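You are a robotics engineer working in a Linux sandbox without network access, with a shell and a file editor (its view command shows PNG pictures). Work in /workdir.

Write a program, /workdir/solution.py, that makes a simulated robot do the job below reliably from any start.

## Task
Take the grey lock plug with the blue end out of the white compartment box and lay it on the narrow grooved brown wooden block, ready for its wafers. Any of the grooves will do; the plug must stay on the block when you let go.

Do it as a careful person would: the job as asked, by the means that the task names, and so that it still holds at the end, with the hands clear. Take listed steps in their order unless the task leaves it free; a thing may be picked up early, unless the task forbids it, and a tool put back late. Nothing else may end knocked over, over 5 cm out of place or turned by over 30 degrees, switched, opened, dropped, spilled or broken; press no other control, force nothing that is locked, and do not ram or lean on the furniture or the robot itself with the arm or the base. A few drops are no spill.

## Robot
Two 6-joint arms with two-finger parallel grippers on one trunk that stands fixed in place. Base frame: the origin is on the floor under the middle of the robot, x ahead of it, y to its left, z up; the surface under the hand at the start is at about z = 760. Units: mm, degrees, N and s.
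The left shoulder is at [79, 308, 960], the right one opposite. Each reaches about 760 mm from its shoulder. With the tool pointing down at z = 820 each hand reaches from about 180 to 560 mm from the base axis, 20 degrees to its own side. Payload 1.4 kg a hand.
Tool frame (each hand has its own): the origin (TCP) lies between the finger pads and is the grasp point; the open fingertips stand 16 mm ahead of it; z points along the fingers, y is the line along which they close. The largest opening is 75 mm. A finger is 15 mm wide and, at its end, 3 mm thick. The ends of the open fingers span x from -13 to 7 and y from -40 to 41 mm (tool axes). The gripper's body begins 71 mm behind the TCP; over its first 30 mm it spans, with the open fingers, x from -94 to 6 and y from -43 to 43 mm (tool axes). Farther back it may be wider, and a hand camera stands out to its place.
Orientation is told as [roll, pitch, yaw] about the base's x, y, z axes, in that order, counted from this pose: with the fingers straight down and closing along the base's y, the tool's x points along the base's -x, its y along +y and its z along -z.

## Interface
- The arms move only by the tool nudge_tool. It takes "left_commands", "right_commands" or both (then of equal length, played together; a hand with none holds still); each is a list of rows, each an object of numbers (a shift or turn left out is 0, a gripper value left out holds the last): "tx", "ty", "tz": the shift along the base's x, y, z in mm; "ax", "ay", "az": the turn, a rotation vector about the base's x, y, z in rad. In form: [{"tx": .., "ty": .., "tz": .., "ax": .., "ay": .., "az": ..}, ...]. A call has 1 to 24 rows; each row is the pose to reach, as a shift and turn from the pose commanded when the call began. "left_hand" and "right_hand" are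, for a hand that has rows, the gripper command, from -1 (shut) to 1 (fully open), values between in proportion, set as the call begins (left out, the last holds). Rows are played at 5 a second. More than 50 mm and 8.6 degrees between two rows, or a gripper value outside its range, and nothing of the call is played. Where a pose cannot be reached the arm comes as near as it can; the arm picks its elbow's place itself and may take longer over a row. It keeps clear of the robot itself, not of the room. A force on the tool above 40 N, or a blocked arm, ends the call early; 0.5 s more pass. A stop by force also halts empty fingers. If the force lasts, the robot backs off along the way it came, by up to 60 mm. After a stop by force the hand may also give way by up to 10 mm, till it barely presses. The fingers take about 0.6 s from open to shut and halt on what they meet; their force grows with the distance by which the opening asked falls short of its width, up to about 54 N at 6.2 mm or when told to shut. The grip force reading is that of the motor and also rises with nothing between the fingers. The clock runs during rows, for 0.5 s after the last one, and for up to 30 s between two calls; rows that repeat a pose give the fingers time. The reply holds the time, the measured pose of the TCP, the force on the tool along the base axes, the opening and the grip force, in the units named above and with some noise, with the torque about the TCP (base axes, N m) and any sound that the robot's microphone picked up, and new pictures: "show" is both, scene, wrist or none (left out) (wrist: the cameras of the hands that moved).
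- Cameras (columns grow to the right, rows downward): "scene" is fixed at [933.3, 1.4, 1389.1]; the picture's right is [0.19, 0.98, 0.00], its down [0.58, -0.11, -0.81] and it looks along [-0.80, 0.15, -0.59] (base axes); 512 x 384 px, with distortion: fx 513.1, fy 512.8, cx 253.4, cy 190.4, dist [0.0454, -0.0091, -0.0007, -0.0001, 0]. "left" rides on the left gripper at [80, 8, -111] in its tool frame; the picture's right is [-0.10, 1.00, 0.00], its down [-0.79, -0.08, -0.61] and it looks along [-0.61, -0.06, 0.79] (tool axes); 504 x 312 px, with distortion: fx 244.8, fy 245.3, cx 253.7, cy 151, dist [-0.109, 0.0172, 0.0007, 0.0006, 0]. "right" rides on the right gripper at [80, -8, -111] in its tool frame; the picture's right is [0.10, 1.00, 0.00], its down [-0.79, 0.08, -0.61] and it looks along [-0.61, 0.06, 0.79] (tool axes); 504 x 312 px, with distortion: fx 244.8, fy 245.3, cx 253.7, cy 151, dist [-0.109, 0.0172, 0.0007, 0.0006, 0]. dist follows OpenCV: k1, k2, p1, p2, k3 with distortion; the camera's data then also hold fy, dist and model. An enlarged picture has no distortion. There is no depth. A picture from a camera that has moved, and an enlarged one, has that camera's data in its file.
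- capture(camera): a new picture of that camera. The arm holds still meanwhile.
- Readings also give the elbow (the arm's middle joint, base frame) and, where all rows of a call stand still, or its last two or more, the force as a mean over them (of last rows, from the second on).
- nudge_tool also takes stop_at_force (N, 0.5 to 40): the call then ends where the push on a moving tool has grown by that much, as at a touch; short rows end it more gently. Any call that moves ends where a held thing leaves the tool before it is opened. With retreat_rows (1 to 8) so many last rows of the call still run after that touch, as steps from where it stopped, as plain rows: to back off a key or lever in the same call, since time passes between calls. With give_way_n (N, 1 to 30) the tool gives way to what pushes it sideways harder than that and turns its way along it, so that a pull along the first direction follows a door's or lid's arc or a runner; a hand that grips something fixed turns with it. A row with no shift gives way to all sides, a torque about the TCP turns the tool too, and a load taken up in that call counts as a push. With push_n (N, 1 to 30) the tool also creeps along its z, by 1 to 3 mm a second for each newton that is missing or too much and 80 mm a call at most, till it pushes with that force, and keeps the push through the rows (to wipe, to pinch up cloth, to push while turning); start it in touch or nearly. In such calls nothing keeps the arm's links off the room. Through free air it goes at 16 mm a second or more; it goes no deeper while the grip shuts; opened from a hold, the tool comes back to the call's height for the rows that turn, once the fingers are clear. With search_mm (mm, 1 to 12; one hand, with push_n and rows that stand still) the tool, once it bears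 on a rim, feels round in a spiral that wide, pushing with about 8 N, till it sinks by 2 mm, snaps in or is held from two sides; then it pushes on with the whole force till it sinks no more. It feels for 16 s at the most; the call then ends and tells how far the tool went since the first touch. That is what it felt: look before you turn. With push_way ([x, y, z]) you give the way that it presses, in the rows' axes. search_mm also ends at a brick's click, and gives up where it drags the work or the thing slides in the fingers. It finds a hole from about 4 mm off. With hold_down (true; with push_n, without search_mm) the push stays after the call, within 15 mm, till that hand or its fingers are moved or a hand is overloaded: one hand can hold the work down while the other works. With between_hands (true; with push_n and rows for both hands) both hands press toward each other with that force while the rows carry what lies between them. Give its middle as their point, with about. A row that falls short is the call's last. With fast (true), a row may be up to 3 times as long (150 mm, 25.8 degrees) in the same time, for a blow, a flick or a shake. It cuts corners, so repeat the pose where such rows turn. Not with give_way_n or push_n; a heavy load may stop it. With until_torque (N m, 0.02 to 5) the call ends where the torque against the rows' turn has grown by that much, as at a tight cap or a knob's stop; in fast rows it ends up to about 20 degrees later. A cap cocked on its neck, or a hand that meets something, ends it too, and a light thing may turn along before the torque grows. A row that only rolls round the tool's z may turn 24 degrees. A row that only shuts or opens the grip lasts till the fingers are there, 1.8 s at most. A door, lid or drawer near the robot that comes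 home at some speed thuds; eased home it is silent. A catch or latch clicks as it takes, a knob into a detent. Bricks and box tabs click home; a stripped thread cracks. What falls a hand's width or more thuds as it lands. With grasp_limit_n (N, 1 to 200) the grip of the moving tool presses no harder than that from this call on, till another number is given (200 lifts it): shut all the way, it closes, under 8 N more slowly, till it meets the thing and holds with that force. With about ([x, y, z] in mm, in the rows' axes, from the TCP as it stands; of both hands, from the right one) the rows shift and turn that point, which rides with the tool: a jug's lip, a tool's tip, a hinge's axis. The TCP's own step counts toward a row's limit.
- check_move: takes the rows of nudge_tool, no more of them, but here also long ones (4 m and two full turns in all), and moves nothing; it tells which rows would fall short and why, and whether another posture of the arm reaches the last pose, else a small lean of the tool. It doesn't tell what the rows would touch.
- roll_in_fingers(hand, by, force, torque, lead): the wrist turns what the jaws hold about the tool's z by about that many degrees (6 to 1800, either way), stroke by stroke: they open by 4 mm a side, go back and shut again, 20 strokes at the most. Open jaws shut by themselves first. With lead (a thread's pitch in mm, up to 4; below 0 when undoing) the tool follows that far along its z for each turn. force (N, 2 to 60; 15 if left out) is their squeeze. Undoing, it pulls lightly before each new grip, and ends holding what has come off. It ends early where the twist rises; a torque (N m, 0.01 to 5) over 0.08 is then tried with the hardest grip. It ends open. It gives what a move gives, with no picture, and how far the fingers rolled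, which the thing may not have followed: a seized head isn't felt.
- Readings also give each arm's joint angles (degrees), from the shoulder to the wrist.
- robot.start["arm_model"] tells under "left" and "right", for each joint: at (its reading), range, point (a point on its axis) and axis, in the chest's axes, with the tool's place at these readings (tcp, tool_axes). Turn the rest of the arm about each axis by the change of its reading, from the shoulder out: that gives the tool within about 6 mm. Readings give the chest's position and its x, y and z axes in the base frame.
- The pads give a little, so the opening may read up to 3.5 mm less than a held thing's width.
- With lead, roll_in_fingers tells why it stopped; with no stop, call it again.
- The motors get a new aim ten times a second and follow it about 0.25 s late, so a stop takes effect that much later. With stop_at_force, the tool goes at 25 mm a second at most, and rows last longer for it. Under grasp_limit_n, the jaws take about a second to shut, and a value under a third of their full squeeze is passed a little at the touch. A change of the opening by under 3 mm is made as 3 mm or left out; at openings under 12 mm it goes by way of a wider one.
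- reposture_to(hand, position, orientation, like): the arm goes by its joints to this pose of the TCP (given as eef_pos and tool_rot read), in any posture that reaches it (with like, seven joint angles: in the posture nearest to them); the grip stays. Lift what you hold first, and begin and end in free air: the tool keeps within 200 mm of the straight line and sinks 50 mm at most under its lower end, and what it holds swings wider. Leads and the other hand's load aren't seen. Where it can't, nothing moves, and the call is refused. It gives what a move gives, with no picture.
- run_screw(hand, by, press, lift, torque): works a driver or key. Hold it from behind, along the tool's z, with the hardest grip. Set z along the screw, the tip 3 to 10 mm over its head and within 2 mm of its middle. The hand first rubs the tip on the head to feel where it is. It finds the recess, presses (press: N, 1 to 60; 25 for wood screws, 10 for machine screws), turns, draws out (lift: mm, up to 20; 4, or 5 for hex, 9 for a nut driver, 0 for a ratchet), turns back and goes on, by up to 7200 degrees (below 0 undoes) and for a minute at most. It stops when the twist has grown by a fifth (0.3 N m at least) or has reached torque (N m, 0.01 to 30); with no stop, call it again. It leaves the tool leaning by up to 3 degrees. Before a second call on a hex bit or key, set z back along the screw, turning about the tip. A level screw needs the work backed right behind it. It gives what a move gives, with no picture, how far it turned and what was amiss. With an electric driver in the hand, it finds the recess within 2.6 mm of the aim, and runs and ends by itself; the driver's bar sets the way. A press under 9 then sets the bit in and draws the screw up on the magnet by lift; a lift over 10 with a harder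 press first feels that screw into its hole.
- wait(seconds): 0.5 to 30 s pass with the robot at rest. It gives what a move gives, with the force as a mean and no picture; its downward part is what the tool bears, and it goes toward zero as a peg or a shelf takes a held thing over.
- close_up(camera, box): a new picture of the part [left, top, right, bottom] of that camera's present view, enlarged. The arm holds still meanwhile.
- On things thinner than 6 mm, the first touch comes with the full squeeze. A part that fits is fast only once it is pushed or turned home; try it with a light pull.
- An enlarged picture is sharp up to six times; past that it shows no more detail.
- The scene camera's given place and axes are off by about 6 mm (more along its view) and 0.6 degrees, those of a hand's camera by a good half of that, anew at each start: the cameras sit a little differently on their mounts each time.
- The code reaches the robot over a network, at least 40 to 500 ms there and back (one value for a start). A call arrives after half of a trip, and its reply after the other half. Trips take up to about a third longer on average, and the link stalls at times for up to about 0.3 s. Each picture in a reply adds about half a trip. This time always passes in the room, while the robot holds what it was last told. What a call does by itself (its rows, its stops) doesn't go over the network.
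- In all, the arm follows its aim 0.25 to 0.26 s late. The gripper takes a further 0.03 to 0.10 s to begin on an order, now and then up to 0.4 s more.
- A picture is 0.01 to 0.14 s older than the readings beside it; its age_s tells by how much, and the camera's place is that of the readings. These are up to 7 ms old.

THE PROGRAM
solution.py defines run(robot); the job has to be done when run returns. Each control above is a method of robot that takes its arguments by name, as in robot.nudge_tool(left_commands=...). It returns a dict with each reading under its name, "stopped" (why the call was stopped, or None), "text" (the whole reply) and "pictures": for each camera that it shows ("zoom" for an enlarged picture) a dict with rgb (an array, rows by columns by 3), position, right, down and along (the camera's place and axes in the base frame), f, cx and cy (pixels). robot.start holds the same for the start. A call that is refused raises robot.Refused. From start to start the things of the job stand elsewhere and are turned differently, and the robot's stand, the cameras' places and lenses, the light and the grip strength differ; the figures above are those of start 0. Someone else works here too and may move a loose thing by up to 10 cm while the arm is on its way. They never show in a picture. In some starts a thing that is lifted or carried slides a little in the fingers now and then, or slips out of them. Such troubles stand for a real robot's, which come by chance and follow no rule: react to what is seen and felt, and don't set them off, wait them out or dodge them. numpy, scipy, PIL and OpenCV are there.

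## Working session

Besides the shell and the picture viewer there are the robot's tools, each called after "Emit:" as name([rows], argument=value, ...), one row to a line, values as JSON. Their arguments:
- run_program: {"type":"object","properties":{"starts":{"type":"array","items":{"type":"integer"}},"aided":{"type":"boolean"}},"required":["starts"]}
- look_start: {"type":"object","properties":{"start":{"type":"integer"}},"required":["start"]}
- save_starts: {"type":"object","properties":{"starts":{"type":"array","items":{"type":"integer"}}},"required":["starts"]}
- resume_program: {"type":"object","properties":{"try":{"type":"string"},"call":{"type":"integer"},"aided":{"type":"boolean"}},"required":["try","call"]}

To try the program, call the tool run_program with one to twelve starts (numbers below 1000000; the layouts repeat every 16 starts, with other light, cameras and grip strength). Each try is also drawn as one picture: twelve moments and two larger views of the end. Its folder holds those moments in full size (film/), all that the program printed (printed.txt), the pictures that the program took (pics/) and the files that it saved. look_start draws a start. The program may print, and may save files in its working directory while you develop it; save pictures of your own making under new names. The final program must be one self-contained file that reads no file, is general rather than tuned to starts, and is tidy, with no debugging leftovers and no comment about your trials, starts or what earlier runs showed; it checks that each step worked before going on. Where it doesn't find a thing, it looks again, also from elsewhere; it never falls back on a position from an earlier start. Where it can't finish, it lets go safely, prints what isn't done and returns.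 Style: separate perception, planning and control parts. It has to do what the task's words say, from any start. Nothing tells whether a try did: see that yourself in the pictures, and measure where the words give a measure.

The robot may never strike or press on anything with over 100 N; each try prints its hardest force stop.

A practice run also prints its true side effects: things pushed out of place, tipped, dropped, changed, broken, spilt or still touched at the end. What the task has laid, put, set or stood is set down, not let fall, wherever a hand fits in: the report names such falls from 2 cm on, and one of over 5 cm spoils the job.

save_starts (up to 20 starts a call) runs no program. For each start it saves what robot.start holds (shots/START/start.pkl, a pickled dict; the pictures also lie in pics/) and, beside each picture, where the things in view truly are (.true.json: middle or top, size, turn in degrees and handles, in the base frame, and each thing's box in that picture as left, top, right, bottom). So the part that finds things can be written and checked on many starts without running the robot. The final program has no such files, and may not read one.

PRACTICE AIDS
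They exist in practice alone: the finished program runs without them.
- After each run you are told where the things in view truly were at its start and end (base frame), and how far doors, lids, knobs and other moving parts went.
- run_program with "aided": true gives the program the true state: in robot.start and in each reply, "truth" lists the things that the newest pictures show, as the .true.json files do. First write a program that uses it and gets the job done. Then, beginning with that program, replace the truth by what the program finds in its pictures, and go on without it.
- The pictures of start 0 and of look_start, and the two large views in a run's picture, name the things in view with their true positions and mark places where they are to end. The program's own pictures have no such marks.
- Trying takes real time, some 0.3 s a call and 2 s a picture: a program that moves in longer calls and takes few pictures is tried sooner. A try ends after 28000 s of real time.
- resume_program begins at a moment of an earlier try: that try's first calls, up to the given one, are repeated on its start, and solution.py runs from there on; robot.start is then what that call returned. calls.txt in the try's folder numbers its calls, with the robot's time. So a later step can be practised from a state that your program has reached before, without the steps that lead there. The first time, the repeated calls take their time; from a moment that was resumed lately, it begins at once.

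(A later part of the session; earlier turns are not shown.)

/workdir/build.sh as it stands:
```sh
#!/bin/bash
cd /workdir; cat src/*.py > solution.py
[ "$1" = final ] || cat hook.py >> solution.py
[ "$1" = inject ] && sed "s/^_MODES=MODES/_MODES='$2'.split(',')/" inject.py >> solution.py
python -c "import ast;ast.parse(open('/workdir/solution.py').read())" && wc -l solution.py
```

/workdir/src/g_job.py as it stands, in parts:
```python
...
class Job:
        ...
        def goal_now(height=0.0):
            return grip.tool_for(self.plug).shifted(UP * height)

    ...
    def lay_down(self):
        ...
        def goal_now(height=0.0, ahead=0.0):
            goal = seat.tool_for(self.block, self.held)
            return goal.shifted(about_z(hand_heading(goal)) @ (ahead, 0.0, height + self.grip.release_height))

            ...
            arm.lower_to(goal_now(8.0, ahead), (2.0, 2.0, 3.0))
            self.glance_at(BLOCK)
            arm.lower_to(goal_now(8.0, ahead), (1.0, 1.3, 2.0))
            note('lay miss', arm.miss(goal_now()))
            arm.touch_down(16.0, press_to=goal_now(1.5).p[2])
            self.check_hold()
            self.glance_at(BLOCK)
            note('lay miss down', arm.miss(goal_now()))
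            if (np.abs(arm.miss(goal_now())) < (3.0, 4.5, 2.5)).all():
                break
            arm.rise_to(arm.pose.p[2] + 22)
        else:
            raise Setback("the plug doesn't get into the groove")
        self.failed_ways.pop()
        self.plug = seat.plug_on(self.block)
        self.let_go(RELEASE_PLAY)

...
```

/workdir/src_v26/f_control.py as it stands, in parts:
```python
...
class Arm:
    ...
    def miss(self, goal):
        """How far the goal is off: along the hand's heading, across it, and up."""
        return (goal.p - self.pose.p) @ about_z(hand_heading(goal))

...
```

```bash
cd /workdir && cat src/a_geometry.py src/e_plan.py src/f_control.py src/d_cameras.py
```

```text
from dataclasses import dataclass

import cv2
import numpy as np
from scipy import ndimage
from scipy.spatial.transform import Rotation

# ---------------------------------------------------------------------------
# Geometry
# ---------------------------------------------------------------------------

BENCH_Z = 760.0
UP = np.array([0.0, 0.0, 1.0])
FINGERS_DOWN = np.diag([-1.0, 1.0, -1.0])


def unit(v):
    return v / np.maximum(np.linalg.norm(v, axis=-1, keepdims=True), 1e-9)


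def rotation(vector):
    return Rotation.from_rotvec(vector).as_matrix()


def rotation_vector(matrix):
    return Rotation.from_matrix(matrix).as_rotvec()


def about_z(degrees):
    return rotation(UP * np.radians(degrees))


def about_x(degrees):
    return rotation([np.radians(degrees), 0.0, 0.0])


def about_y(degrees):
    return rotation([0.0, np.radians(degrees), 0.0])


def wrap(degrees):
    return (degrees + 180.0) % 360.0 - 180.0


def bearing(vector):
    return np.degrees(np.arctan2(vector[1], vector[0]))


class Pose:
    """A rigid transform: the columns of R are its axes and p is its origin."""

    def __init__(self, R, p):
        self.R = np.asarray(R, float)
        self.p = np.asarray(p, float)

    def __matmul__(self, other):
        return Pose(self.R @ other.R, self.apply(other.p))

    def inverse(self):
        return Pose(self.R.T, -self.R.T @ self.p)

    def apply(self, points):
        return np.asarray(points, float) @ self.R.T + self.p

    def shifted(self, shift):
        return Pose(self.R, self.p + shift)

    def toward(self, other, share):
        turn = rotation_vector(other.R @ self.R.T)
        return Pose(rotation(turn * share) @ self.R, self.p + (other.p - self.p) * share)

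    def angle_to(self, other):
        return np.degrees(np.linalg.norm(rotation_vector(other.R @ self.R.T)))

    @property
    def heading(self):
        """Direction of the x axis seen from above, in degrees."""
        return bearing(self.R[:, 0])


ORIGIN = Pose(np.eye(3), np.zeros(3))


# ---------------------------------------------------------------------------
# Planning
# ---------------------------------------------------------------------------

SHOULDERS = {"left": np.array([79.0, 308.0, 960.0]), "right": np.array([79.0, -308.0, 960.0])}
EASY_REACH = 550.0         # from the shoulder, with the fingers down
MAX_TWIST = 125.0          # of the wrist, either way from pointing straight out
TRAVEL_Z = 850.0           # the fingertips clear the box's walls
TRUNK_X, TRUNK_Z = 160.0, 856.0   # the upper front edge of the beam that carries the arms

# The plug is best held by its two ends, so that the fingers straddle the block and can set it right down.
# Where a wall leaves no room for that, it is held by its sides.
# The fingers' backs slant, so the hand leans toward its camera to fit between the box's walls.
BY_ENDS, BY_SIDES = (-90, 90), (0, 180)
GRIP_STYLES = ((BY_ENDS, 12.0), (BY_ENDS, 24.0), (BY_SIDES, 12.0), (BY_SIDES, 24.0), (BY_ENDS, 2.0))
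GRIP_POINT = np.array([-1.0, 0.0, 13.5])   # where the plug's axis is to meet the pads, in the tool frame
SEAT_X = 1.3                               # the plug lies off the block's middle so that the flange overhangs
SEAT_AIM = Pose(np.eye(3), (-0.9, 0, 0))   # the hand's camera sees the groove this much nearer than it is


def arms_for(places):
    """The working arm and the idle one: the right works unless that is a stretch and the left is nearer."""
    right, left = (max([np.linalg.norm((place - SHOULDERS[side])[:2]) for place in places], default=0.0)
                   for side in ("right", "left"))
    return ("right", "left") if right < max(left, EASY_REACH) else ("left", "right")


def hand_heading(tool):
    """The direction, seen from above, in which the hand's camera looks."""
    return wrap(tool.heading + 180.0)


def twist(side, tool):
    return wrap(hand_heading(tool) - bearing(tool.p - SHOULDERS[side]))


def attitude(heading, lean):
    return about_z(heading) @ about_y(-lean) @ FINGERS_DOWN


def path(side, start, goal, step):
    """Poses along a straight line, eased at both ends, with the wrist turning through its middle."""
    outward = [bearing(pose.p - SHOULDERS[side]) for pose in (start, goal)]
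    turn = twist(side, goal) - twist(side, start) + wrap(outward[1] - outward[0])
    unturned = Pose(about_z(-turn) @ goal.R, goal.p)
    length = max(np.linalg.norm(goal.p - start.p) / step, (abs(turn) + start.angle_to(unturned)) / 6.5)
    shares = np.linspace(0, 1, int(1.2 * length) + 2)[1:]
    shares -= 0.2 * np.sin(2 * np.pi * shares) / (2 * np.pi)
    between = [start.toward(unturned, share) for share in shares]
    return [Pose(about_z(turn * share) @ pose.R, pose.p) for share, pose in zip(shares, between)]


@dataclass
class Grip:
    """A way to take the lying plug: from which side the camera looks, and how the hand leans back and aside."""

    side: float
    lean: float
    cant: float

    @property
    def way(self):
        return "grip", self.side, self.lean

    @property
    def width(self):
        return Plug.FLANGE[1] - Plug.STUB[0] if self.side in BY_ENDS else 2 * Plug.BODY[2]

    @property
    def release_height(self):
        """How far above its seat the plug is when it can go no lower, as the fingers may rest on the ribs."""
        return 0.0 if self.side in BY_ENDS else Block.GROOVE_DEPTH

    def tool_for(self, plug):
        R = plug.R @ about_z(self.side) @ about_x(self.cant) @ attitude(0.0, self.lean)
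        return Pose(R, plug.p - R @ GRIP_POINT)

    def squared(self, plug):
        """The plug's pose in the tool frame once the pads have centred and aligned it."""
        along = unit(plug.R[:, 0] * ((0, 1, 0) if self.side in BY_ENDS else (1, 0, 1)))
        across = unit(np.cross(plug.R[:, 2], along))
        return Pose(np.column_stack([along, across, np.cross(along, across)]), plug.p * (1, 0, 1))


@dataclass
class Seat:
    """A way to lay the plug: which groove, which way round, and how far off level the hand may hold it."""

    groove: float
    flipped: bool
    pitch: float
    roll: float

    @property
    def way(self):
        return "seat", self.groove

    def plug_on(self, block):
        R = about_z(180.0 * self.flipped)
        return block @ Pose(R, R @ (SEAT_X, 0.0, 0.0) + (0.0, self.groove, Plug.BODY[2] - Block.GROOVE_DEPTH))

    def tool_for(self, block, held):
        off_level = Pose(about_y(self.pitch) @ about_x(self.roll), np.zeros(3))
        return self.plug_on(block) @ off_level @ held.inverse() @ SEAT_AIM


def grips():
    return [Grip(side, lean, cant) for sides, lean in GRIP_STYLES for cant in (0, 3, -3, 6, -6) for side in sides]


def seats():
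    tilts = ((0, 0), (0, -8), (0, 8), (4, 0), (-4, 0), (0, -15), (0, 15), (6, -12), (6, 12), (-6, -12), (-6, 12))
    return [Seat(groove, flipped, pitch, roll) for pitch, roll in tilts
            for groove in (0.0, -Block.PITCH, Block.PITCH) for flipped in (False, True)]


def trunk_hides_work(tool, lens):
    """Whether the trunk stands between the hand's camera, at lens in the tool frame, and what lies before the tips."""
    work, eye = tool.apply(GRIP_POINT) + 25.0 * unit(tool.R[:, 0] * (1, 1, 0)), tool.apply(lens)
    return bool(work[0] + (eye[0] - work[0]) * (TRUNK_Z - work[2]) / (eye[2] - work[2]) < TRUNK_X + 5.0)


def first_in_reach(arm, options, tool_for):
    """The first option whose pose the arm reaches from above, with room to spare if any has that."""
    posed = [(option, tool_for(option)) for option in options]
    for spare in (12.0, 4.0, 0.0):
        for option, tool in posed:
            if abs(twist(arm.side, tool)) > MAX_TWIST - 2 * spare:
                continue
            outward = unit((tool.p - SHOULDERS[arm.side]) * (1, 1, 0))
            shifts = (UP * (TRAVEL_Z - tool.p[2]), outward * spare, (-spare, 0.0, 0.0))
            if arm.reaches([tool.shifted(shift) for shift in shifts]):
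                return option
    return None


def viewpoint(side, place, height=890.0):
    """A pose from which the hand's camera looks down on this place, ahead of the fingers."""
    outward = unit((place - SHOULDERS[side]) * (1, 1, 0))
    distance = np.clip(np.linalg.norm((place - SHOULDERS[side])[:2]) + 15, 290, 430)
    position = SHOULDERS[side] + outward * distance
    return Pose(attitude(bearing(outward), 5.0), (max(position[0], 250.0), position[1], height))


def survey(side, hints=()):
    """Viewpoints for a search: round the poses where the thing may be, then over the whole bench."""
    places = [hint.p + (x, y, 0) for x, y in ((0, 0), (50, 40), (-40, -50)) for hint in hints if hint is not None]
    sign = np.sign(SHOULDERS[side][1])
    places += [np.array([x, y * sign, BENCH_Z]) for x, y in
               ((300, -60), (420, 0), (460, 150), (420, 330), (280, 300), (280, 120))]
    return [viewpoint(side, place) for place in places]


# ---------------------------------------------------------------------------
# Control
# ---------------------------------------------------------------------------

FULL_OPENING = 75.0
RUN_UP = 24.0
PROBE_STEP = 7.0
BLOCKED_FORCE = 14.0


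class Setback(Exception):
    """A step didn't work, but may next time."""


class DeadEnd(Exception):
    """The job can't go on."""


def tool_pose(reply, side):
    turn = Rotation.from_euler("xyz", reply[f"{side}_tool_rot"], degrees=True).as_matrix()
    return Pose(turn @ FINGERS_DOWN, reply[f"{side}_eef_pos"])


class Arm:
    """One arm. Every move is told as the way from the measured pose, which cancels sag and friction."""

    def __init__(self, robot, side):
        self.robot, self.side = robot, side
        self.sank = False
        self._read(robot.start)

    def _read(self, reply):
        self.pose = tool_pose(reply, self.side)
        self.opening = reply[f"{self.side}_opening"]
        self.force = np.array(reply[f"{self.side}_force"], float)

    def _rows(self, poses):
        steps = [np.r_[pose.p - self.pose.p, rotation_vector(pose.R @ self.pose.R.T)] for pose in poses]
        names = ("tx", "ty", "tz", "ax", "ay", "az")
        return {f"{self.side}_commands": [dict(zip(names, step.tolist())) for step in steps]}

    def _play(self, poses, **options):
        height = self.pose.p[2]
        reply = self.robot.nudge_tool(**self._rows(poses), **options)
        self._read(reply)
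        if abs(self.pose.p[2] - height) > 2:
            self.sank = self.pose.p[2] < height
        if reply["stopped"]:
            raise Setback(f"the arm was stopped ({reply['stopped']})")

    def reaches(self, poses):
        lead_in = path(self.side, self.pose, poses[0], 100.0)[3:-1:4]
        return "fall short" not in self.robot.check_move(**self._rows(lead_in + poses))["text"]

    def move(self, goal, step=30.0):
        for _ in range(3):
            poses = path(self.side, self.pose, goal, step)
            self._play(poses[:24])
            if len(poses) <= 24:
                break

    def miss(self, goal):
        """How far the goal is off: along the hand's heading, across it, and up."""
        return (goal.p - self.pose.p) @ about_z(hand_heading(goal))

    def lower_to(self, goal, tolerance, tries=6):
        """Comes down on the goal. Small steps make the joints stick and jump, so each try starts from above."""
        for _ in range(tries):
            if (np.abs(self.miss(goal)) <= tolerance).all() and self.pose.angle_to(goal) < 1.5:
                return
            if self.force[2] > BLOCKED_FORCE:
                raise Setback("something is in the way of the hand")
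            R = goal.R if self.pose.angle_to(goal) > 1.0 else self.pose.R
            above = Pose(R, goal.p + UP * RUN_UP)
            self._play(path(self.side, self.pose, above, 12.0)[-20:]
                       + [Pose(R, goal.p + UP * RUN_UP * share) for share in (1.0, 0.6, 0.25, 0.0)])

    def touch_down(self, most, press_to=np.inf):
        """Sinks gently till the tool stalls, and gives that height, or None if it met nothing.

        Above the height press_to it presses a little harder before it takes a stall for the end.
        """
        top, asked, stalls = self.pose.p[2], 0.0, 0
        while top - self.pose.p[2] < most:
            before = self.pose.p[2]
            self.move(self.pose.shifted(-UP * PROBE_STEP), 4.0)
            asked += PROBE_STEP
            touch = self.pose.p[2]
            if before - touch < 0.3 * PROBE_STEP:
                stalls += 1
                if touch < press_to or stalls == 3:
                    self.move(self.pose.shifted(UP * (asked - (top - touch))))
                    return touch
        return None

    def rise_to(self, z):
        """Goes straight up. After sinking it first takes up the joints' friction, which would draw the hand in."""
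        for _ in range(4):
            start, rise = self.pose, z - self.pose.p[2]
            if rise < 4:
                return
            if self.sank:
                outward = unit((start.p - SHOULDERS[self.side]) * (1, 1, 0))
                tilt = rotation(np.cross(outward, UP) * np.radians(1.8))
                start = Pose(tilt @ start.R, start.p + 7.0 * outward + 10.0 * UP)
            self._play([start] + path(self.side, start, start.shifted(UP * rise), 15.0))

    def set_opening(self, opening, rows=3):
        self._play([self.pose] * rows, **{f"{self.side}_hand": 2 * opening / FULL_OPENING - 1})


# ---------------------------------------------------------------------------
# Perception: the cameras
# ---------------------------------------------------------------------------

class Camera:
    """A camera that stands still."""

    def __init__(self, robot, name):
        self.robot, self.name = robot, name
        self.first = robot.start["pictures"][name]

    def pose(self):
        return camera_pose(self.first)

    def view_of(self, picture):
        return View(picture)

    def whole(self):
        return self.view_of(self.robot.capture(camera=self.name)["pictures"][self.name])

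    def enlarge(self, point, radius):
        """An enlarged picture of a ball round this point, or None where that is out of sight."""
        lens = View(self.first, self.pose())
        middle = lens.project(point)
        if (point - lens.pose.p) @ lens.pose.R[:, 2] < 40 or not lens.shows(middle):
            return None
        size = lens.size * np.clip(2 * radius * lens.scale_at(point) / lens.size[1], 1 / 6, 0.9)
        corner = np.clip(middle - size / 2, 0, lens.size - size)
        box = [int(round(edge)) for edge in np.r_[corner, corner + size]]
        return self.robot.close_up(camera=self.name, box=box)["pictures"]["zoom"]

    def close_up(self, point, radius):
        picture = self.enlarge(point, radius)
        return picture and self.view_of(picture)


class HandCamera(Camera):
    """A camera on a hand. What it finds is placed relative to the fingers, whatever the arm's errors."""

    def __init__(self, robot, arm):
        super().__init__(robot, arm.side)
        self.arm = arm
        self.told_mount = tool_pose(robot.start, arm.side).inverse() @ camera_pose(self.first)
        self.mount = self.told_mount
        self.finger_sightings = []

    def pose(self):
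        return self.arm.pose @ self.mount

    def view_of(self, picture):
        self.arm.pose = camera_pose(picture) @ self.told_mount.inverse()
        view = View(picture, self.pose())
        view.cover([self.arm.pose.apply(part) for part in Fingers(self.arm.opening).parts()])
        return view

    def calibrate(self):
        """Corrects the mount by the outline of the open fingers. Tells whether that was clear."""
        picture = self.enlarge(self.arm.pose.apply((7.0, 0.0, 0.0)), 38.0)
        if picture is None:
            return False
        self.finger_sightings.append((View(picture, self.told_mount), Fingers(self.arm.opening)))
        fit = fingers_in(self.finger_sightings[-2:], self.told_mount.R)
        if fit:
            self.mount = fit.pose.inverse() @ self.told_mount
        return fit is not None


@dataclass
class Target:
    """A kind of thing to look for."""

    name: str
    radius: float
    candidates: callable
    fit_in: callable
    reversible: bool = False


PLUG = Target("plug", 27.0, lambda view: [place for _, place in flange_candidates(view, 3)], plug_in)
BLOCK = Target("block", 66.0, lambda view: [pose.p for _, pose in block_candidates(view)], block_in, True)


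def look_at(target, camera, place, expected=None, hidden_by=()):
    """The thing's pose in a close-up of this place, or None."""
    view = camera.close_up(place, target.radius)
    if view is None:
        return None
    view.cover(hidden_by)
    fit = target.fit_in(view, expected)
    if fit is None:
        return None
    turned_round = target.reversible and expected is not None and fit.pose.R[:, 0] @ expected.R[:, 0] < 0
    return Pose(fit.pose.R @ about_z(180.0 * turned_round), fit.pose.p)


def look_for(target, camera, expected=None, hidden_by=()):
    """The thing's pose if this camera sees it anywhere from where it is, or None."""
    def places():
        if expected is not None:
            yield expected.p
        yield from target.candidates(camera.whole())

    for place in places():
        pose = look_at(target, camera, place, expected, hidden_by)
        if pose is not None and np.linalg.norm(pose.p - place) > 0.5 * target.radius:
            pose = look_at(target, camera, pose.p, pose, hidden_by)
        if pose is not None:
            return pose
    return None
```

```bash
cd /workdir && cat src/b_vision.py src/c_detect.py; cat hook.py inject.py
```

```text
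# ---------------------------------------------------------------------------
# Perception: pictures, shapes and the fitting of shapes to pictures
# ---------------------------------------------------------------------------

def camera_pose(picture):
    axes = np.column_stack([picture["right"], picture["down"], picture["along"]])
    return Pose(Rotation.from_matrix(axes).as_matrix(), picture["position"])


class View:
    """A picture with its camera. Colours are log ratios, which shadows hardly change."""

    LIGHT, BLUE, RED = 0, 1, 2

    def __init__(self, picture, pose=None):
        self.pose = pose or camera_pose(picture)
        self.focal = np.array([picture["f"], picture.get("fy", picture["f"])], float)
        self.centre = np.array([picture["cx"], picture["cy"]], float)
        self.radial = np.asarray(picture.get("dist", (0.0, 0.0)), float)[:2]
        self.rgb = np.asarray(picture["rgb"], np.float32)
        self.size = np.array(self.rgb.shape[1::-1])
        red, green, blue = cv2.split(np.log(cv2.GaussianBlur(self.rgb, (0, 0), 0.7) + 10.0))
        self.colours = cv2.merge([(red + green + blue) / 3, blue - red, red - green])
        self.covered = np.zeros(self.rgb.shape[:2], np.uint8)

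    def _spread(self, flat):
        r2 = np.minimum((flat ** 2).sum(-1, keepdims=True), 2.5)
        return 1 + self.radial[0] * r2 + self.radial[1] * r2 ** 2

    def project(self, points):
        local = (points - self.pose.p) @ self.pose.R
        flat = local[..., :2] / np.maximum(local[..., 2:], 1.0)
        return flat * self._spread(flat) * self.focal + self.centre

    def ray(self, pixel):
        bent = flat = (np.asarray(pixel, float) - self.centre) / self.focal
        for _ in range(8):
            flat = bent / self._spread(flat)
        return unit(self.pose.R @ np.append(flat, 1.0))

    def point_at_height(self, pixel, z):
        ray = self.ray(pixel)
        return self.pose.p + ray * (z - self.pose.p[2]) / min(ray[2], -0.05)

    def scale_at(self, point):
        """Pixels per millimetre."""
        return self.focal[0] / max((point - self.pose.p) @ self.pose.R[:, 2], 1.0)

    def cover(self, convex_parts, margin=3):
        """Marks what these parts (each a set of corner points) hide."""
        for corners in convex_parts:
            hull = cv2.convexHull(np.clip(self.project(corners), -9000, 9000).astype(np.int32))
            cv2.fillConvexPoly(self.covered, hull, 1)
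            cv2.polylines(self.covered, [hull], True, 1, 2 * margin)

    def shows(self, pixels):
        inside = ((pixels > 1) & (pixels < self.size - 2)).all(-1)
        index = np.clip(np.rint(pixels), 0, self.size - 1).astype(int)
        return inside & (self.covered[index[..., 1], index[..., 0]] == 0)

    def sample(self, pixels):
        grid = pixels.reshape(-1, pixels.shape[-2], 2).astype(np.float32)
        values = cv2.remap(self.colours, grid, None, cv2.INTER_LINEAR, borderMode=cv2.BORDER_REPLICATE)
        return values.reshape(pixels.shape[:-1] + (3,))


SAMPLES = 7
CHANCE_SUPPORT = 0.25
ANY_EDGE = (1.0, 0.5, 1.0)
GREY_EDGE = (0.5, 1.2, 1.0)
BLUE_EDGE = (0.0, 0.3, 0.0)


def line_pieces(start, end, count):
    """Cuts a straight edge into pieces of SAMPLES points each, sparing its very ends."""
    share = np.linspace(0.06, 0.94, count * SAMPLES)[:, None]
    return (np.asarray(start) * (1 - share) + np.asarray(end) * share).reshape(count, SAMPLES, 3)


class Shape:
    """A solid with known edges. edges() gives its pieces and the colour weights of each."""

    def unhidden(self, points, eye):
        steps = np.r_[0.3, 0.6, 1:8:0.75, 8:36:2.0][:, None]
        along = points[..., None, :] + unit(eye - points)[..., None, :] * steps
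        return ~self.contains(along).any(-1)


class Block(Shape):
    """Origin in the middle of the ribs' tops; x along the grooves, y along the block, z up."""

    WIDTH, LENGTH, HEIGHT = 22.0, 100.0, 18.0
    GROOVE_WIDTH, GROOVE_DEPTH, PITCH = 12.8, 6.5, 30.0
    BEVEL = 0.3
    REST_Z = BENCH_Z + HEIGHT

    def __init__(self):
        w, half, floor = self.WIDTH / 2 - self.BEVEL, self.LENGTH / 2 - self.BEVEL, -self.GROOVE_DEPTH
        self.grooves = np.array([-self.PITCH, 0.0, self.PITCH])
        walls = (self.grooves[:, None] + np.array([-1, 1]) * (self.GROOVE_WIDTH / 2 + self.BEVEL)).ravel()
        self.ribs = np.r_[-half, walls, half].reshape(4, 2)
        pieces = []
        for low, high in self.ribs:
            pieces += [line_pieces((-w, y, 0), (w, y, 0), 2) for y in (low, high)]
            pieces += [line_pieces((x, low, 0), (x, high, 0), 1) for x in (-w, w)]
        for low, high in walls.reshape(3, 2):
            pieces += [line_pieces((x, low, floor), (x, high, floor), 1) for x in (-w, w)]
        foot = -self.HEIGHT
        for side in (-1, 1):
            pieces.append(line_pieces((side * w, -half, foot), (side * w, half, foot), 5))
            pieces.append(line_pieces((-w, side * half, foot), (w, side * half, foot), 1))
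            pieces += [line_pieces((x, side * half, foot), (x, side * half, 0), 1) for x in (-w, w)]
        self.pieces = np.concatenate(pieces)

    def edges(self, eye):
        return self.pieces, np.tile(ANY_EDGE, (len(self.pieces), 1))

    def contains(self, points):
        x, y, z = np.moveaxis(points, -1, 0)
        skin = self.BEVEL + 0.05
        off_groove = np.abs(np.abs(np.abs(y) - self.PITCH / 2) - self.PITCH / 2)
        top = np.where(off_groove < self.GROOVE_WIDTH / 2 + skin, -self.GROOVE_DEPTH, 0.0)
        return ((np.abs(x) < self.WIDTH / 2 - skin) & (np.abs(y) < self.LENGTH / 2 - skin)
                & (z > -self.HEIGHT - 9) & (z < top - 0.05))


class Plug(Shape):
    """Origin in its middle; x along its axis toward the blue flange. Its parts: from x, to x, radius."""

    FLANGE = (12.75, 15.9, 7.4)
    BODY = (-11.7, 12.75, 6.3)
    NECK = (-13.65, -11.7, 4.15)
    STUB = (-16.5, -13.65, 2.2)
    CHAMFER = 0.35
    SLOT_EDGES = (-9.35, -4.72, -2.15, 2.5, 5.05, 9.68)
    REST_Z = BENCH_Z + 9.0

    def __init__(self, flange_only=False, slots_at=None):
        """slots_at: by how many degrees the wafer slots are rolled off the top; None leaves them out."""
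        self.flange_only, self.slots_at = flange_only, slots_at

    def hull(self):
        ends, radius = (self.STUB[0], self.FLANGE[1]), self.FLANGE[2]
        return np.array([about_x(angle) @ (x, radius, 0.0) for x in ends for angle in range(0, 360, 45)])

    def edges(self, eye):
        toward = np.arctan2(eye[2], eye[1])
        edges = []

        def ring(x, radius, angles):
            return np.stack(np.broadcast_arrays(x, radius * np.cos(angles), radius * np.sin(angles)), -1)

        def half_seen(radius):
            return np.arccos(min(radius / np.hypot(eye[1], eye[2]), 0.9))

        def arc(x, radius, near, count):
            middle, half = (toward, half_seen(radius)) if near else (toward + np.pi, np.pi - half_seen(radius))
            return ring(x, radius, middle + half * np.linspace(-0.9, 0.9, count * SAMPLES)).reshape(count, -1, 3)

        def sides(low, high, radius, count):
            angles = toward + half_seen(radius) * np.array([-1, 1])
            return np.concatenate([line_pieces(ring(low, radius, a), ring(high, radius, a), count) for a in angles])

        low, high, radius = self.FLANGE
        edges += [(sides(*self.FLANGE, 1), BLUE_EDGE), (arc(low - 0.1, self.BODY[2], True, 5), BLUE_EDGE),
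                  (arc(low, radius, eye[0] > low, 5), BLUE_EDGE), (arc(high, radius, eye[0] < high, 5), BLUE_EDGE)]
        if not self.flange_only:
            edges.append((sides(*self.BODY, 5), GREY_EDGE))
            for (low, _, radius), count in ((self.BODY, 4), (self.NECK, 3)):
                edges.append((arc(low - self.CHAMFER, radius - self.CHAMFER, True, count), ANY_EDGE))
                if eye[0] < low:
                    edges.append((arc(low, radius, False, count), GREY_EDGE))
        if self.slots_at is not None:
            angles = np.radians(90 + self.slots_at + np.linspace(-33, 33, 2 * SAMPLES)).reshape(2, SAMPLES)
            angles += np.pi * (np.cos(angles.mean() - toward) < 0)
            edges += [(ring(x, self.BODY[2], angles), ANY_EDGE) for x in self.SLOT_EDGES]
        return (np.concatenate([pieces for pieces, _ in edges]),
                np.concatenate([np.tile(weight, (len(pieces), 1)) for pieces, weight in edges]))

    def contains(self, points):
        x, off_axis = points[..., 0], np.hypot(points[..., 1], points[..., 2])
        return np.any([(x > low + 0.05) & (x < high - 0.05) & (off_axis < radius - 0.1)
                       for low, high, radius in (self.FLANGE, self.BODY, self.NECK, self.STUB)], axis=0)


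class Fingers(Shape):
    """Both fingers at a given opening, in the tool frame."""

    # Cuts across a finger: z, its least x, and how far its inner and outer faces lie beyond the opening.
    CUTS = ((16.0, -4.9, 0.0, 2.7), (-11.5, -32.0, 1.1, 7.65),
            (-35.0, -53.0, 1.6, 17.5), (-52.0, -92.0, 2.0, 24.0))
    FLAT_X = 7.0

    def __init__(self, opening):
        self.corners = np.array([[[(x, side * (opening / 2 + out), z) for x in (self.FLAT_X, least) for out in faces]
                                  for z, least, *faces in self.CUTS] for side in (-1, 1)])

    def parts(self):
        """The fingers and the gripper's body as convex parts."""
        body = np.array([(x, y, z) for x in (-94, 10) for y in (-55, 55) for z in (-100, -56)], float)
        return [body] + [finger[k:k + 2].reshape(-1, 3) for finger in self.corners for k in range(3)]

    def edges(self, eye):
        pieces = []
        for finger in self.corners:
            flat_in, flat_out, back_in = (finger[:, k] for k in range(3))
            pieces += [line_pieces(flat_in[0], flat_out[0], 1)] * 2
            pieces += [line_pieces(flat_in[0], back_in[0], 2), line_pieces(back_in[0], back_in[1], 4),
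                       line_pieces(flat_out[0], flat_out[1], 4), line_pieces(flat_out[1], flat_out[2], 4)]
        pieces = np.concatenate(pieces)
        return pieces, np.tile(ANY_EDGE, (len(pieces), 1))

    def unhidden(self, points, eye):
        return np.ones(points.shape[:-1], bool)


@dataclass
class Fit:
    """support: how well the visible edges match, from 0 to 1. seen: the share of the edges that is in view."""

    pose: Pose
    support: float
    seen: float

    @property
    def merit(self):
        return (self.support - CHANCE_SUPPORT) * self.seen


def edge_evidence(view, shape, pose, reach):
    """Looks across each visible edge piece, up to reach pixels, for the likeliest edge.

    Gives per piece: its middle, its normal in the picture, the edge's offset and how clear it is;
    and the share of the shape's visible outline that the picture shows.
    """
    eye = pose.inverse().apply(view.pose.p)
    pieces, weights = shape.edges(eye)
    points = pose.apply(pieces)
    pixels = view.project(points)
    facing = shape.unhidden(pieces, eye)
    usable = facing & view.shows(pixels)
    keep = usable.sum(1) >= 4
    if keep.sum() < 5:
        return None
    seen = keep.sum() / max((facing.sum(1) >= 4).sum(), 1)
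    points, pixels, usable, weights = points[keep], pixels[keep], usable[keep], weights[keep]
    normals = unit(np.gradient(pixels, axis=1))[..., ::-1] * (1, -1)
    step = max(0.5, reach / 12)
    offsets = np.arange(-np.ceil((reach + 2) / step), np.ceil((reach + 2) / step) + 1) * step
    across = view.sample(pixels[:, :, None] + normals[:, :, None] * offsets[:, None])
    share = usable / usable.sum(1, keepdims=True)
    profile = np.einsum("gk,gksc->gsc", share, across)
    slope = ndimage.gaussian_filter1d(profile, max(0.8 / step, 0.8), axis=1, order=1, mode="nearest")
    strength = np.linalg.norm(slope * weights[:, None], axis=2) / step
    before, here, after = strength[:, :-2], strength[:, 1:-1], strength[:, 2:]
    clarity = here / (here + 0.03) * ((here >= before) & (here > after))
    best = np.argmax(clarity * np.exp(-2.0 * (offsets[1:-1] / reach) ** 2), axis=1)
    rows = np.arange(len(best))
    a, b, c = before[rows, best], here[rows, best], after[rows, best]
    offset = offsets[1:-1][best] + step * np.clip(0.5 * (a - c) / np.minimum(a - 2 * b + c, -1e-9), -1, 1)
    middle = np.einsum("gk,gkc->gc", share, points)
    return middle, unit(np.einsum("gk,gkc->gc", share, normals)), offset, clarity[rows, best], seen


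def fit_shape(sightings, guess, spread, reaches):
    """Moves a shape till its edges lie on those in the pictures.

    sightings: pairs of a view and the shape as it was then.
    spread: how far the guess may be off, along (mm) and about (degrees) the shape's own axes.
    reaches: how far to look for edges in each round, in mm.
    """
    prior = np.diag(1 / np.r_[spread[:3], np.radians(spread[3:])] ** 2)
    pose = guess
    for reach in reaches:
        rows, errors, clarity, seen = [], [], [], 0.0
        for view, shape in sightings:
            scale = view.scale_at(pose.p)
            found = edge_evidence(view, shape, pose, max(reach * scale, 1.5))
            if found is None:
                continue
            middle, normal, offset, clear, share = found
            moves = np.concatenate([np.broadcast_to(pose.R.T, (len(middle), 3, 3)),
                                    np.cross(pose.R.T, (middle - pose.p)[:, None]) / 10], axis=1)
            flow = (view.project(middle[:, None] + 0.1 * moves) - view.project(middle)[:, None]) / 0.1
            rows.append(np.einsum("gmc,gc->gm", flow, normal) * (1, 1, 1, 10, 10, 10) / scale)
            errors.append(offset / scale)
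            clarity.append(clear)
            seen = max(seen, share)
        if not rows:
            return Fit(guess, 0.0, 0.0)
        rows, errors, clarity = np.concatenate(rows), np.concatenate(errors), np.concatenate(clarity)
        pixel = 1 / max(view.scale_at(pose.p) for view, _ in sightings)
        noise = max(0.3 * reach, 0.5 * pixel, 0.12)
        drift = np.r_[pose.R.T @ (guess.p - pose.p), rotation_vector(pose.R.T @ guess.R)]
        change = np.zeros(6)
        for trust in (3.0, 2.0, 1.3, 1.0):
            weight = clarity / (1 + ((errors - rows @ change) / (trust * noise)) ** 2) / noise ** 2
            change = np.linalg.solve((rows.T * weight) @ rows + prior, (rows.T * weight) @ errors + prior @ drift)
        pose = pose @ Pose(rotation(change[3:]), change[:3])
    miss = (errors - rows @ change) / max(0.35, 0.9 * pixel)
    return Fit(pose, float(np.mean(clarity * np.exp(-0.5 * miss ** 2))), seen)


# ---------------------------------------------------------------------------
# Perception: finding the plug and the block
# ---------------------------------------------------------------------------

WORK_AREA = np.array([[120.0, -520.0], [680.0, 520.0]])
COARSE = (4.0, 3.0, 2.0, 1.5, 1.0)
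FINE = (1.2, 0.8, 0.6, 0.5, 0.5)
UPRIGHT = np.cos(np.radians(16.0))


def in_work_area(point):
    return bool(((point[:2] > WORK_AREA[0]) & (point[:2] < WORK_AREA[1])).all())


def brownness(colours):
    return colours[..., View.RED] - 0.4 * colours[..., View.BLUE]


def block_candidates(view, count=3):
    """Places where a block-sized bar is browner than all round it: (score, pose), best first."""
    cell, height = 2.0, Block.REST_Z - 5
    xs, ys = (np.arange(low - 60, high + 60, cell) for low, high in WORK_AREA.T)
    ground = np.stack(np.broadcast_arrays(xs, ys[:, None], height), -1)
    valid = view.shows(view.project(ground)) & ((ground - view.pose.p) @ view.pose.R[:, 2] > 50)
    if valid.sum() < 500:
        return []
    crop = ndimage.find_objects(valid.astype(int))[0]
    ground, valid = ground[crop], valid[crop]
    brown = brownness(view.sample(view.project(ground)))
    brown = np.maximum(brown, np.percentile(brown[valid], 40))
    layers = np.dstack([brown * valid, valid]).astype(np.float32)
    rows, columns = valid.shape
    side = int(np.hypot(rows, columns))

    # Patches in the block's axes as (middle, size): four on the block and six round it.
    patches = [((0, y), (18, 26)) for y in (-36, -12, 12, 36)]
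    patches += [((x, y), (10, 50)) for x in (-24, 24) for y in (-24, 24)]
    patches += [((0, y), (18, 10)) for y in (-62, 62)]
    best, best_heading = np.full(valid.shape, -1.0), np.zeros(valid.shape)
    for heading in range(0, 180, 6):
        turn = cv2.getRotationMatrix2D((columns / 2, rows / 2), heading, 1.0)
        turn[:, 2] += (side - columns) / 2, (side - rows) / 2
        turned = cv2.warpAffine(layers, turn, (side, side))
        means = {}
        for size in {size for _, size in patches}:
            total, cover = cv2.split(cv2.blur(turned, (int(size[0] / cell), int(size[1] / cell))))
            means[size] = np.where(cover > 0.3, total / np.maximum(cover, 0.3), np.nan)
        levels = np.array([np.roll(means[size], (-int(y / cell), -int(x / cell)), (0, 1))
                           for (x, y), size in patches])
        inside, outside = levels[:4], levels[4:]
        known = ~np.isnan(outside)
        usual = np.nansum(outside, 0) / np.maximum(known.sum(0, dtype=np.float32), 1)
        brownest = np.where(known, outside, usual).max(0)
        score = (inside.min(0) - (brownest + usual) / 2) + (inside.mean(0) - usual)
        score = np.where(known.sum(0) >= 4, np.nan_to_num(score, nan=-1.0), -1.0).astype(np.float32)
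        score = cv2.warpAffine(score, turn, (columns, rows), flags=cv2.WARP_INVERSE_MAP | cv2.INTER_LINEAR)
        best_heading[score > best] = heading
        best = np.maximum(best, score)
    peaks = np.argwhere((best == ndimage.maximum_filter(best, 25)) & (best > 0.1))
    found = [(best[i, j], Pose(about_z(best_heading[i, j]), ground[i, j] + 5 * UP)) for i, j in peaks]
    return sorted((item for item in found if in_work_area(item[1].p)), key=lambda item: -item[0])[:count]


def rib_patterns(view, count=9):
    """Poses at which the outlines of the ribs' tops show in a close-up, best first."""
    template = np.zeros((111, 31), np.float32)
    for low, high in np.rint(Block().ribs + 55).astype(int):
        template[[low, high], 5:26] += 1
        template[low:high + 1, [4, 26]] -= 1
    template = cv2.GaussianBlur(template, (0, 0), 1.2)
    half = 110
    steps = np.arange(-half, half, 1.0)
    found = []
    for height in Block.REST_Z + np.array([-12.0, 0.0, 12.0]):
        middle = view.point_at_height(view.size / 2, height)
        pixels = view.project(middle + np.stack(np.broadcast_arrays(steps, steps[:, None], 0.0), -1))
        dy, dx = np.gradient(cv2.GaussianBlur(view.sample(pixels), (0, 0), 0.7) * ANY_EDGE, axis=(0, 1))
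        # The edges' directions as doubled angles, so that light-dark and dark-light count alike.
        slant = ((dx + 1j * dy) ** 2).sum(-1)
        slant *= ndimage.binary_erosion(view.shows(pixels)) / (np.abs(slant) + 0.03 ** 2)
        for heading in range(0, 180, 4):
            R = about_z(heading)
            lined_up = -(slant * np.exp(-2j * np.radians(heading))).real.astype(np.float32)
            turned = cv2.warpAffine(lined_up, cv2.getRotationMatrix2D((half, half), heading, 1.0), lined_up.shape)
            score = cv2.filter2D(turned, -1, template, borderType=cv2.BORDER_CONSTANT)
            for _ in range(2):
                row, column = np.unravel_index(score.argmax(), score.shape)
                found.append((score[row, column], Pose(R, middle + R @ (steps[column], steps[row], 0.0))))
                score[max(row - 8, 0):row + 9] = score.min()
    poses = []
    for _, pose in sorted(found, key=lambda item: -item[0]):
        if len(poses) < count and all(np.linalg.norm(pose.p - other.p) > 6 for other in poses):
            poses.append(pose)
    return poses


def looks_like_wood(view, pose):
    """Whether a block at this pose is browner than the bench round it, glare and shadows apart."""
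    top = [(x, y, -3.0) for x in np.linspace(-8, 8, 5) for y in np.linspace(-48, 48, 25)]
    bench = [(x, y, -Block.HEIGHT) for x in (-42, -34, 34, 42) for y in np.linspace(-60, 60, 9)]
    levels = []
    for points, percent in ((top, 65), (bench, 50)):
        pixels = view.project(pose.apply(points))
        if view.shows(pixels).sum() < 4:
            return False
        levels.append(np.percentile(brownness(view.sample(pixels[None]))[0, view.shows(pixels)], percent))
    return bool(levels[0] - levels[1] > 0.1)


def ranked_fits(sightings, guesses, spread, reaches):
    return sorted((fit_shape(sightings, guess, spread, reaches) for guess in guesses), key=lambda fit: -fit.merit)


def best_of_fits(sightings, guesses, spread):
    rough = ranked_fits(sightings, guesses, spread, COARSE)
    return ranked_fits(sightings, [fit.pose for fit in rough[:3]], spread, FINE)


def block_in(view, expected=None):
    """The block's pose in a close-up, or None. Less of it need show if it is just where expected."""
    sightings, spread = [(view, Block())], (12, 12, 12, 4, 4, 6)
    fit = best_of_fits(sightings, rib_patterns(view), spread)[0]
    guesses = [fit.pose.shifted(fit.pose.R[:, 1] * Block.PITCH * grooves) for grooves in (-2, -1, 0, 1, 2)]
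    fit = best_of_fits(sightings, guesses + ([] if expected is None else [expected]), spread)[0]
    in_place = expected is not None and np.linalg.norm(fit.pose.p - expected.p) < 12
    found = fit.support > (0.4 if in_place else 0.5) and fit.seen > 0.35 and fit.pose.R[2, 2] > UPRIGHT
    return fit if found and looks_like_wood(view, fit.pose) else None


def flange_candidates(view, count=4):
    """Small spots that are much bluer than all round them: (score, place), best first."""
    blue = 0.3 * view.colours[..., View.BLUE] - view.colours[..., View.RED]
    middle = view.point_at_height(view.size / 2, Plug.REST_Z)
    size = int(np.clip(22 * view.scale_at(middle), 13, 201)) | 1
    rise = blue - cv2.morphologyEx(blue, cv2.MORPH_OPEN, np.ones((size, size), np.uint8))
    score = cv2.GaussianBlur(np.minimum(rise, blue - np.median(blue) - 0.1), (0, 0), size / 25)
    found = []
    for row, column in np.argwhere((score == ndimage.maximum_filter(score, size)) & (score > 0.2)):
        parts, _ = ndimage.label(score > min(0.6 * score[row, column], 0.45))
        pixel = np.argwhere(parts == parts[row, column]).mean(0)[::-1]
        place = view.point_at_height(pixel, Plug.REST_Z + 2)
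        if in_work_area(place):
            found.append((score[row, column], place))
    return sorted(found, key=lambda item: -item[0])[:count]


def best_plug_fit(view, guesses, spread):
    """The wafer slots settle the plug's size in the picture, and so its distance. It may lie rolled."""
    fits = [ranked_fits([(view, Plug(slots_at=roll))], guesses, spread, FINE)[0] for roll in (0, 60, -60)]
    return max(fits, key=lambda fit: fit.merit)


def plug_in(view, expected=None):
    """The pose of a lying plug in a close-up, or None. The flange is fitted first, then the rest."""
    spread, pivot = (10, 10, 10, 0.1, 3, 10), np.array([np.mean(Plug.FLANGE[:2]), 0.0, 0.0])
    for score, place in flange_candidates(view, 2):
        if score < 0.5:
            break
        sight = unit(place - view.pose.p)
        if expected is not None and np.linalg.norm(np.cross(expected.p - place, sight)) < 30:
            place = place + sight * ((expected.apply(pivot + 3 * UP) - place) @ sight)
        axes = [about_z(heading) @ about_y(-2) for heading in range(0, 360, 30)]
        guesses = [Pose(R, place - R @ (pivot + 3 * UP)) for R in axes]
        flanges = ranked_fits([(view, Plug(flange_only=True))], guesses, (4, 4, 4, 0.1, 1, 10), (4, 2.5, 1.5, 1))
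        guesses = [fit.pose @ Pose(R, pivot - R @ pivot) for fit in flanges[:3]
                   for R in map(about_z, range(-15, 16, 6))]
        fit = ranked_fits([(view, Plug())], guesses, spread, (1.2, 0.8, 0.6))[0]
        guesses = [fit.pose.shifted(sight * depth) for depth in range(-24, 17, 4)]
        guesses += [fit.pose.shifted(unit(np.cross(sight, fit.pose.R[:, 0])) * aside) for aside in (-4, -2, 2, 4)]
        fit = best_plug_fit(view, guesses, spread)
        if fit.support > 0.5 and fit.seen > 0.6:
            return fit
    return None


def held_plug_in(view, expected, tool):
    """The pose of the plug between the fingers, where it can only have slid across the pads; or None."""
    guesses = [expected.shifted(tool.R @ (x, 0, z)) for x in (-8, -4, 0, 4, 8) for z in (-3, 0, 3, 6)]
    spread = np.r_[3 - 2 * np.abs(tool.R[:, 1] @ expected.R), 0.02, 0.02, 0.02]
    rough = ranked_fits([(view, Plug())], guesses, spread, COARSE)
    fit = best_plug_fit(view, [expected] + [fit.pose for fit in rough[:3]], spread)
    return fit if fit.support > 0.4 else None


def lies_in_groove(plug, block):
    local = block.inverse() @ plug
    x, y, z = local.p
    return bool(abs(x) < 8 and np.abs(y - Block().grooves).min() < 3 and abs(z) < 6 and abs(local.R[1, 0]) < 0.2)


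def fingers_in(sightings, sight_axes):
    """Where the fingers really are, in the tool frame that the camera's data imply; or None."""
    steps = (-4.5, 0.0, 4.5)
    guesses = [ORIGIN.shifted(sight_axes @ (a, b, c)) for a in steps for b in steps for c in steps]
    fit = best_of_fits(sightings, guesses, (4, 4, 4, 0.4, 0.4, 0.4))[0]
    return fit if fit.support > 0.65 else None




# ===== development hook =====
import pickle as _pickle, traceback as _tb
_LOG=[]; _TXT=[]
def _fmt(x):
    if isinstance(x,Pose): return f"{x.p.round(1).tolist()} {Rotation.from_matrix(x.R).as_euler('xyz',degrees=True).round(1).tolist()}"
    if isinstance(x,Fit): return f"fit {x.support:.2f} {x.seen:.2f} {_fmt(x.pose)}"
    if isinstance(x,np.ndarray): return str(x.round(1).tolist())
    if isinstance(x,(float,np.floating)): return f"{x:.2f}"
    return str(x)
_N=[0]
def note(*a): _TXT.append(f"[{_N[0]}] "+' '.join(_fmt(x) for x in a))
def _spy(name,f):
    def g(view,*a,**k):
        r=f(view,*a,**k); note(name,r)
        if isinstance(view,View):
            _LOG.append((_N[0],name,dict(rgb=view.rgb.astype(np.uint8),R=view.pose.R,p=view.pose.p,focal=view.focal,centre=view.centre,radial=view.radial,covered=np.packbits(view.covered)),
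                [(x.R,x.p) if isinstance(x,Pose) else x if isinstance(x,(int,float,type(None))) else None for x in a], r and (r.pose.R,r.pose.p,r.support)))
        return r
    return g
PLUG.fit_in=_spy('plug',PLUG.fit_in); BLOCK.fit_in=_spy('block',BLOCK.fit_in); fingers_in=_spy('fingers',fingers_in)
for _n in ('held_plug_in','seated_plug_in','box_in'):
    if _n in globals(): globals()[_n]=_spy(_n,globals()[_n])
_view_of=HandCamera.view_of
def _vo(self,picture):
    v=_view_of(self,picture); _LOG.append((_N[0],'view',dict(picture),(self.arm.pose.R,self.arm.pose.p,self.mount.R,self.mount.p,self.arm.opening),None)); return v
HandCamera.view_of=_vo
class _Robot:
    def __init__(s,r): s._r=r; s.start=r.start; s.Refused=r.Refused
    def __getattr__(s,n):
        f=getattr(s._r,n)
        def g(**k):
            _N[0]+=1; r=f(**k)
            if n=='nudge_tool':
                side='right' if 'right_commands' in k else 'left'; last=k[side+'_commands'][-1]
                _TXT.append(f"[{_N[0]}]   mv {side[0]} n={len(k[side+'_commands'])} d={[round(last[a],1) for a in('tx','ty','tz')]} {dict((a,b) for a,b in k.items() if 'commands' not in a) or ''} -> {r[side+'_eef_pos']} {r[side+'_tool_rot']} F{r[side+'_force']} o={r[side+'_opening']} g={r[side+'_gripper_force']} {r['stopped'] or ''} {'SHORT' if 'reach' in r['text'] else ''} {[l for l in r['text'].splitlines() if 'sound' in l or 'heard' in l] or ''}")
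            if n=='check_move': _TXT.append(f"[{_N[0]}]   chk {r['text'][:110]}")
            for t in r.get('truth') or []:
                if t['name'] in('lock plug','grooved block') and r.get('pictures'): _TXT.append(f"[{_N[0]}]     true {t['name']} {t['centre']} {t['yaw']} {t['tilt']}")
            return r
        return g
_run=run
def run(robot):
    try: _run(_Robot(robot))
    except Exception: _TXT.append(_tb.format_exc()); print('CRASH',_tb.format_exc()[-300:])
    finally:
        open('log.txt','w').write('\n'.join(_TXT)+'\n'); _pickle.dump(_LOG,open('log.pkl','wb'))


# ===== fault injection (development only) =====
_MODES=MODES
_job=[None]; _done=[False]; _mode=[None]
_ji=Job.__init__
def _init(self,robot):
    _job[0]=self; _mode[0]=_MODES[int(round(abs(robot.start['right_eef_pos'][0])*10))%len(_MODES)]; note('INJECT mode',_mode[0]); _ji(self,robot)
    if _mode[0] in('moved','movedboth'):
        rng=np.random.default_rng(int(abs(robot.start['right_eef_pos'][1])*10))
        for name in ('block','plug')[:1+(_mode[0]=='movedboth')]:
            a=rng.uniform(0,360); P=getattr(self,name)
            if P is not None:
                q=P.p+about_z(a)@(rng.uniform(40,100),0,0); q[0]=np.clip(q[0],230,430); q[1]=min(q[1],50)
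                setattr(self,name,Pose(about_z(rng.uniform(-25,25))@P.R,q)); note('INJECT',name,q-P.p)
Job.__init__=_init
_play=Arm._play
def _drop(self):
    _done[0]=True; note('INJECT drop',_mode[0],self.pose)
    _play(self,[self.pose]*2,**{self.side+'_hand':2*37/75-1}); _play(self,[self.pose]*4,**{self.side+'_hand':-1})
    raise Setback('injected slip')
def _iplay(self,poses,**o):
    j=_job[0]; m=_mode[0]
    if not _done[0] and j.held is not None and self is j.arm:
        up=[p.p[2]-j.taken_at.p[2] for p in poses]; far=[np.linalg.norm((p.p-j.taken_at.p)[:2]) for p in poses]
        tot=np.linalg.norm((j.block.p-j.taken_at.p)[:2])
        k=None
        if m=='low': k=next((i for i,u in enumerate(up) if u>25),None)
        if m=='top': k=next((i for i,u in enumerate(up) if u>60),None)
        if m=='mid': k=next((i for i,f in enumerate(far) if f>max(0.55*tot,60)),None)
        if m=='block': k=next((i for i,(f,u) in enumerate(zip(far,up)) if f>0.7*tot and u<36),None)
        if k is not None:
            _play(self,poses[:k+1],**o); _drop(self)
    _play(self,poses,**o)
Arm._play=_iplay
```

```bash
cd /workdir && rm -rf src_v28 && cp -r src src_v28 && python - <<'E'
p='src/g_job.py'
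s=open(p).read()
s=s.replace("""            if (np.abs(arm.miss(goal_now())) < (3.0, 4.5, 2.5)).all():
                break
""","""            along, across, up = arm.miss(goal_now())
            if abs(along) < 4.0 and abs(across) < 4.5 and -2.5 < up < 5.0:
                break
""")
open(p,'w').write(s)
E
./build.sh; cat s2.sh; grep -h "lay miss down" runs/0{19,20,21,23,24,25,26,27,28}_*/log.txt | awk '{$1="";print}' | head -120
```

```text
1288 solution.py
#!/bin/bash
for d in /workdir/runs/$1_start*; do echo "== $(basename $d)"; grep -E "INJECT (mode|block|plug)|SETBACK|grip |touch error|first miss|grasp miss|seat |lay miss down|Error" $d/log.txt | sed 's/Seat(groove=//;s/flipped=//;s/pitch=//;s/roll=//;s/Grip(side=//;s/lean=//;s/cant=//;s/, /,/g' | cut -c1-70 | tr '\n' '|' | cut -c1-${2:-800}; echo; done
 lay miss down [-0.7, 1.5, -0.0]
 lay miss down [-1.2, -3.0, 0.1]
 lay miss down [-1.4, -2.4, 0.3]
 lay miss down [-0.6, -0.8, 0.1]
 lay miss down [-1.8, -0.7, 0.3]
 lay miss down [-0.7, -2.3, 0.2]
 lay miss down [-1.5, -0.4, 1.7]
 lay miss down [-0.8, -2.8, 0.1]
 lay miss down [-0.2, 0.9, -1.2]
 lay miss down [-0.5, -0.4, -2.8]
 lay miss down [0.2, -0.7, -3.1]
 lay miss down [-0.1, -0.2, -2.9]
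 lay miss down [-1.9, 1.1, 0.2]
 lay miss down [-0.7, 1.4, 0.1]
 lay miss down [1.7, -1.2, -4.4]
 lay miss down [-1.5, -3.7, 1.9]
 lay miss down [-1.5, -0.7, 1.8]
 lay miss down [0.1, 2.2, -0.1]
 lay miss down [-2.9, -1.3, 3.0]
 lay miss down [0.3, -0.8, -0.2]
 lay miss down [-0.1, -1.6, 0.2]
 lay miss down [0.4, 0.8, -0.3]
 lay miss down [-1.6, -1.6, 1.6]
 lay miss down [0.0, -1.4, -0.8]
 lay miss down [-0.6, -1.5, 0.9]
 lay miss down [-0.7, 0.5, 0.5]
 lay miss down [-0.1, -0.1, 1.4]
 lay miss down [-0.0, -0.5, 0.9]
 lay miss down [0.6, -0.2, -0.7]
 lay miss down [1.8, -0.5, -3.2]
 lay miss down [-0.4, -2.0, 0.7]
 lay miss down [-0.4, -0.4, 0.2]
 lay miss down [0.4, 1.2, -0.2]
 lay miss down [-0.8, -0.4, 1.3]
 lay miss down [1.0, 0.6, -0.6]
 lay miss down [0.3, -2.4, 0.4]
 lay miss down [-0.6, 0.4, 1.0]
 lay miss down [-1.0, 1.7, 1.2]
 lay miss down [0.1, -0.8, 0.2]
 lay miss down [0.4, -1.2, 0.1]
 lay miss down [-0.1, 0.2, 0.2]
 lay miss down [-0.2, 1.1, 0.8]
 lay miss down [0.5, 1.8, 0.0]
 lay miss down [-2.6, -1.1, 1.7]
 lay miss down [-1.3, 0.2, 1.4]
 lay miss down [-1.3, -0.8, 1.1]
 lay miss down [-3.3, -1.3, 3.7]
 lay miss down [-2.9, -2.1, 3.2]
 lay miss down [2.8, -1.2, -3.2]
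 lay miss down [-3.0, -0.1, 2.9]
 lay miss down [-3.0, -0.9, 2.8]
 lay miss down [-2.6, -2.0, 2.7]
 lay miss down [1.6, 2.1, -19.5]
 lay miss down [-0.8, 4.4, -19.7]
 lay miss down [3.9, 3.3, -18.5]
 lay miss down [-2.5, -1.6, 2.7]
 lay miss down [-3.0, -0.5, 3.0]
 lay miss down [-2.1, -3.6, 2.6]
 lay miss down [-2.1, -0.5, 2.0]
 lay miss down [-0.4, -1.1, 0.7]
 lay miss down [-1.3, 0.8, 1.2]
 lay miss down [0.1, 1.4, 1.9]
```

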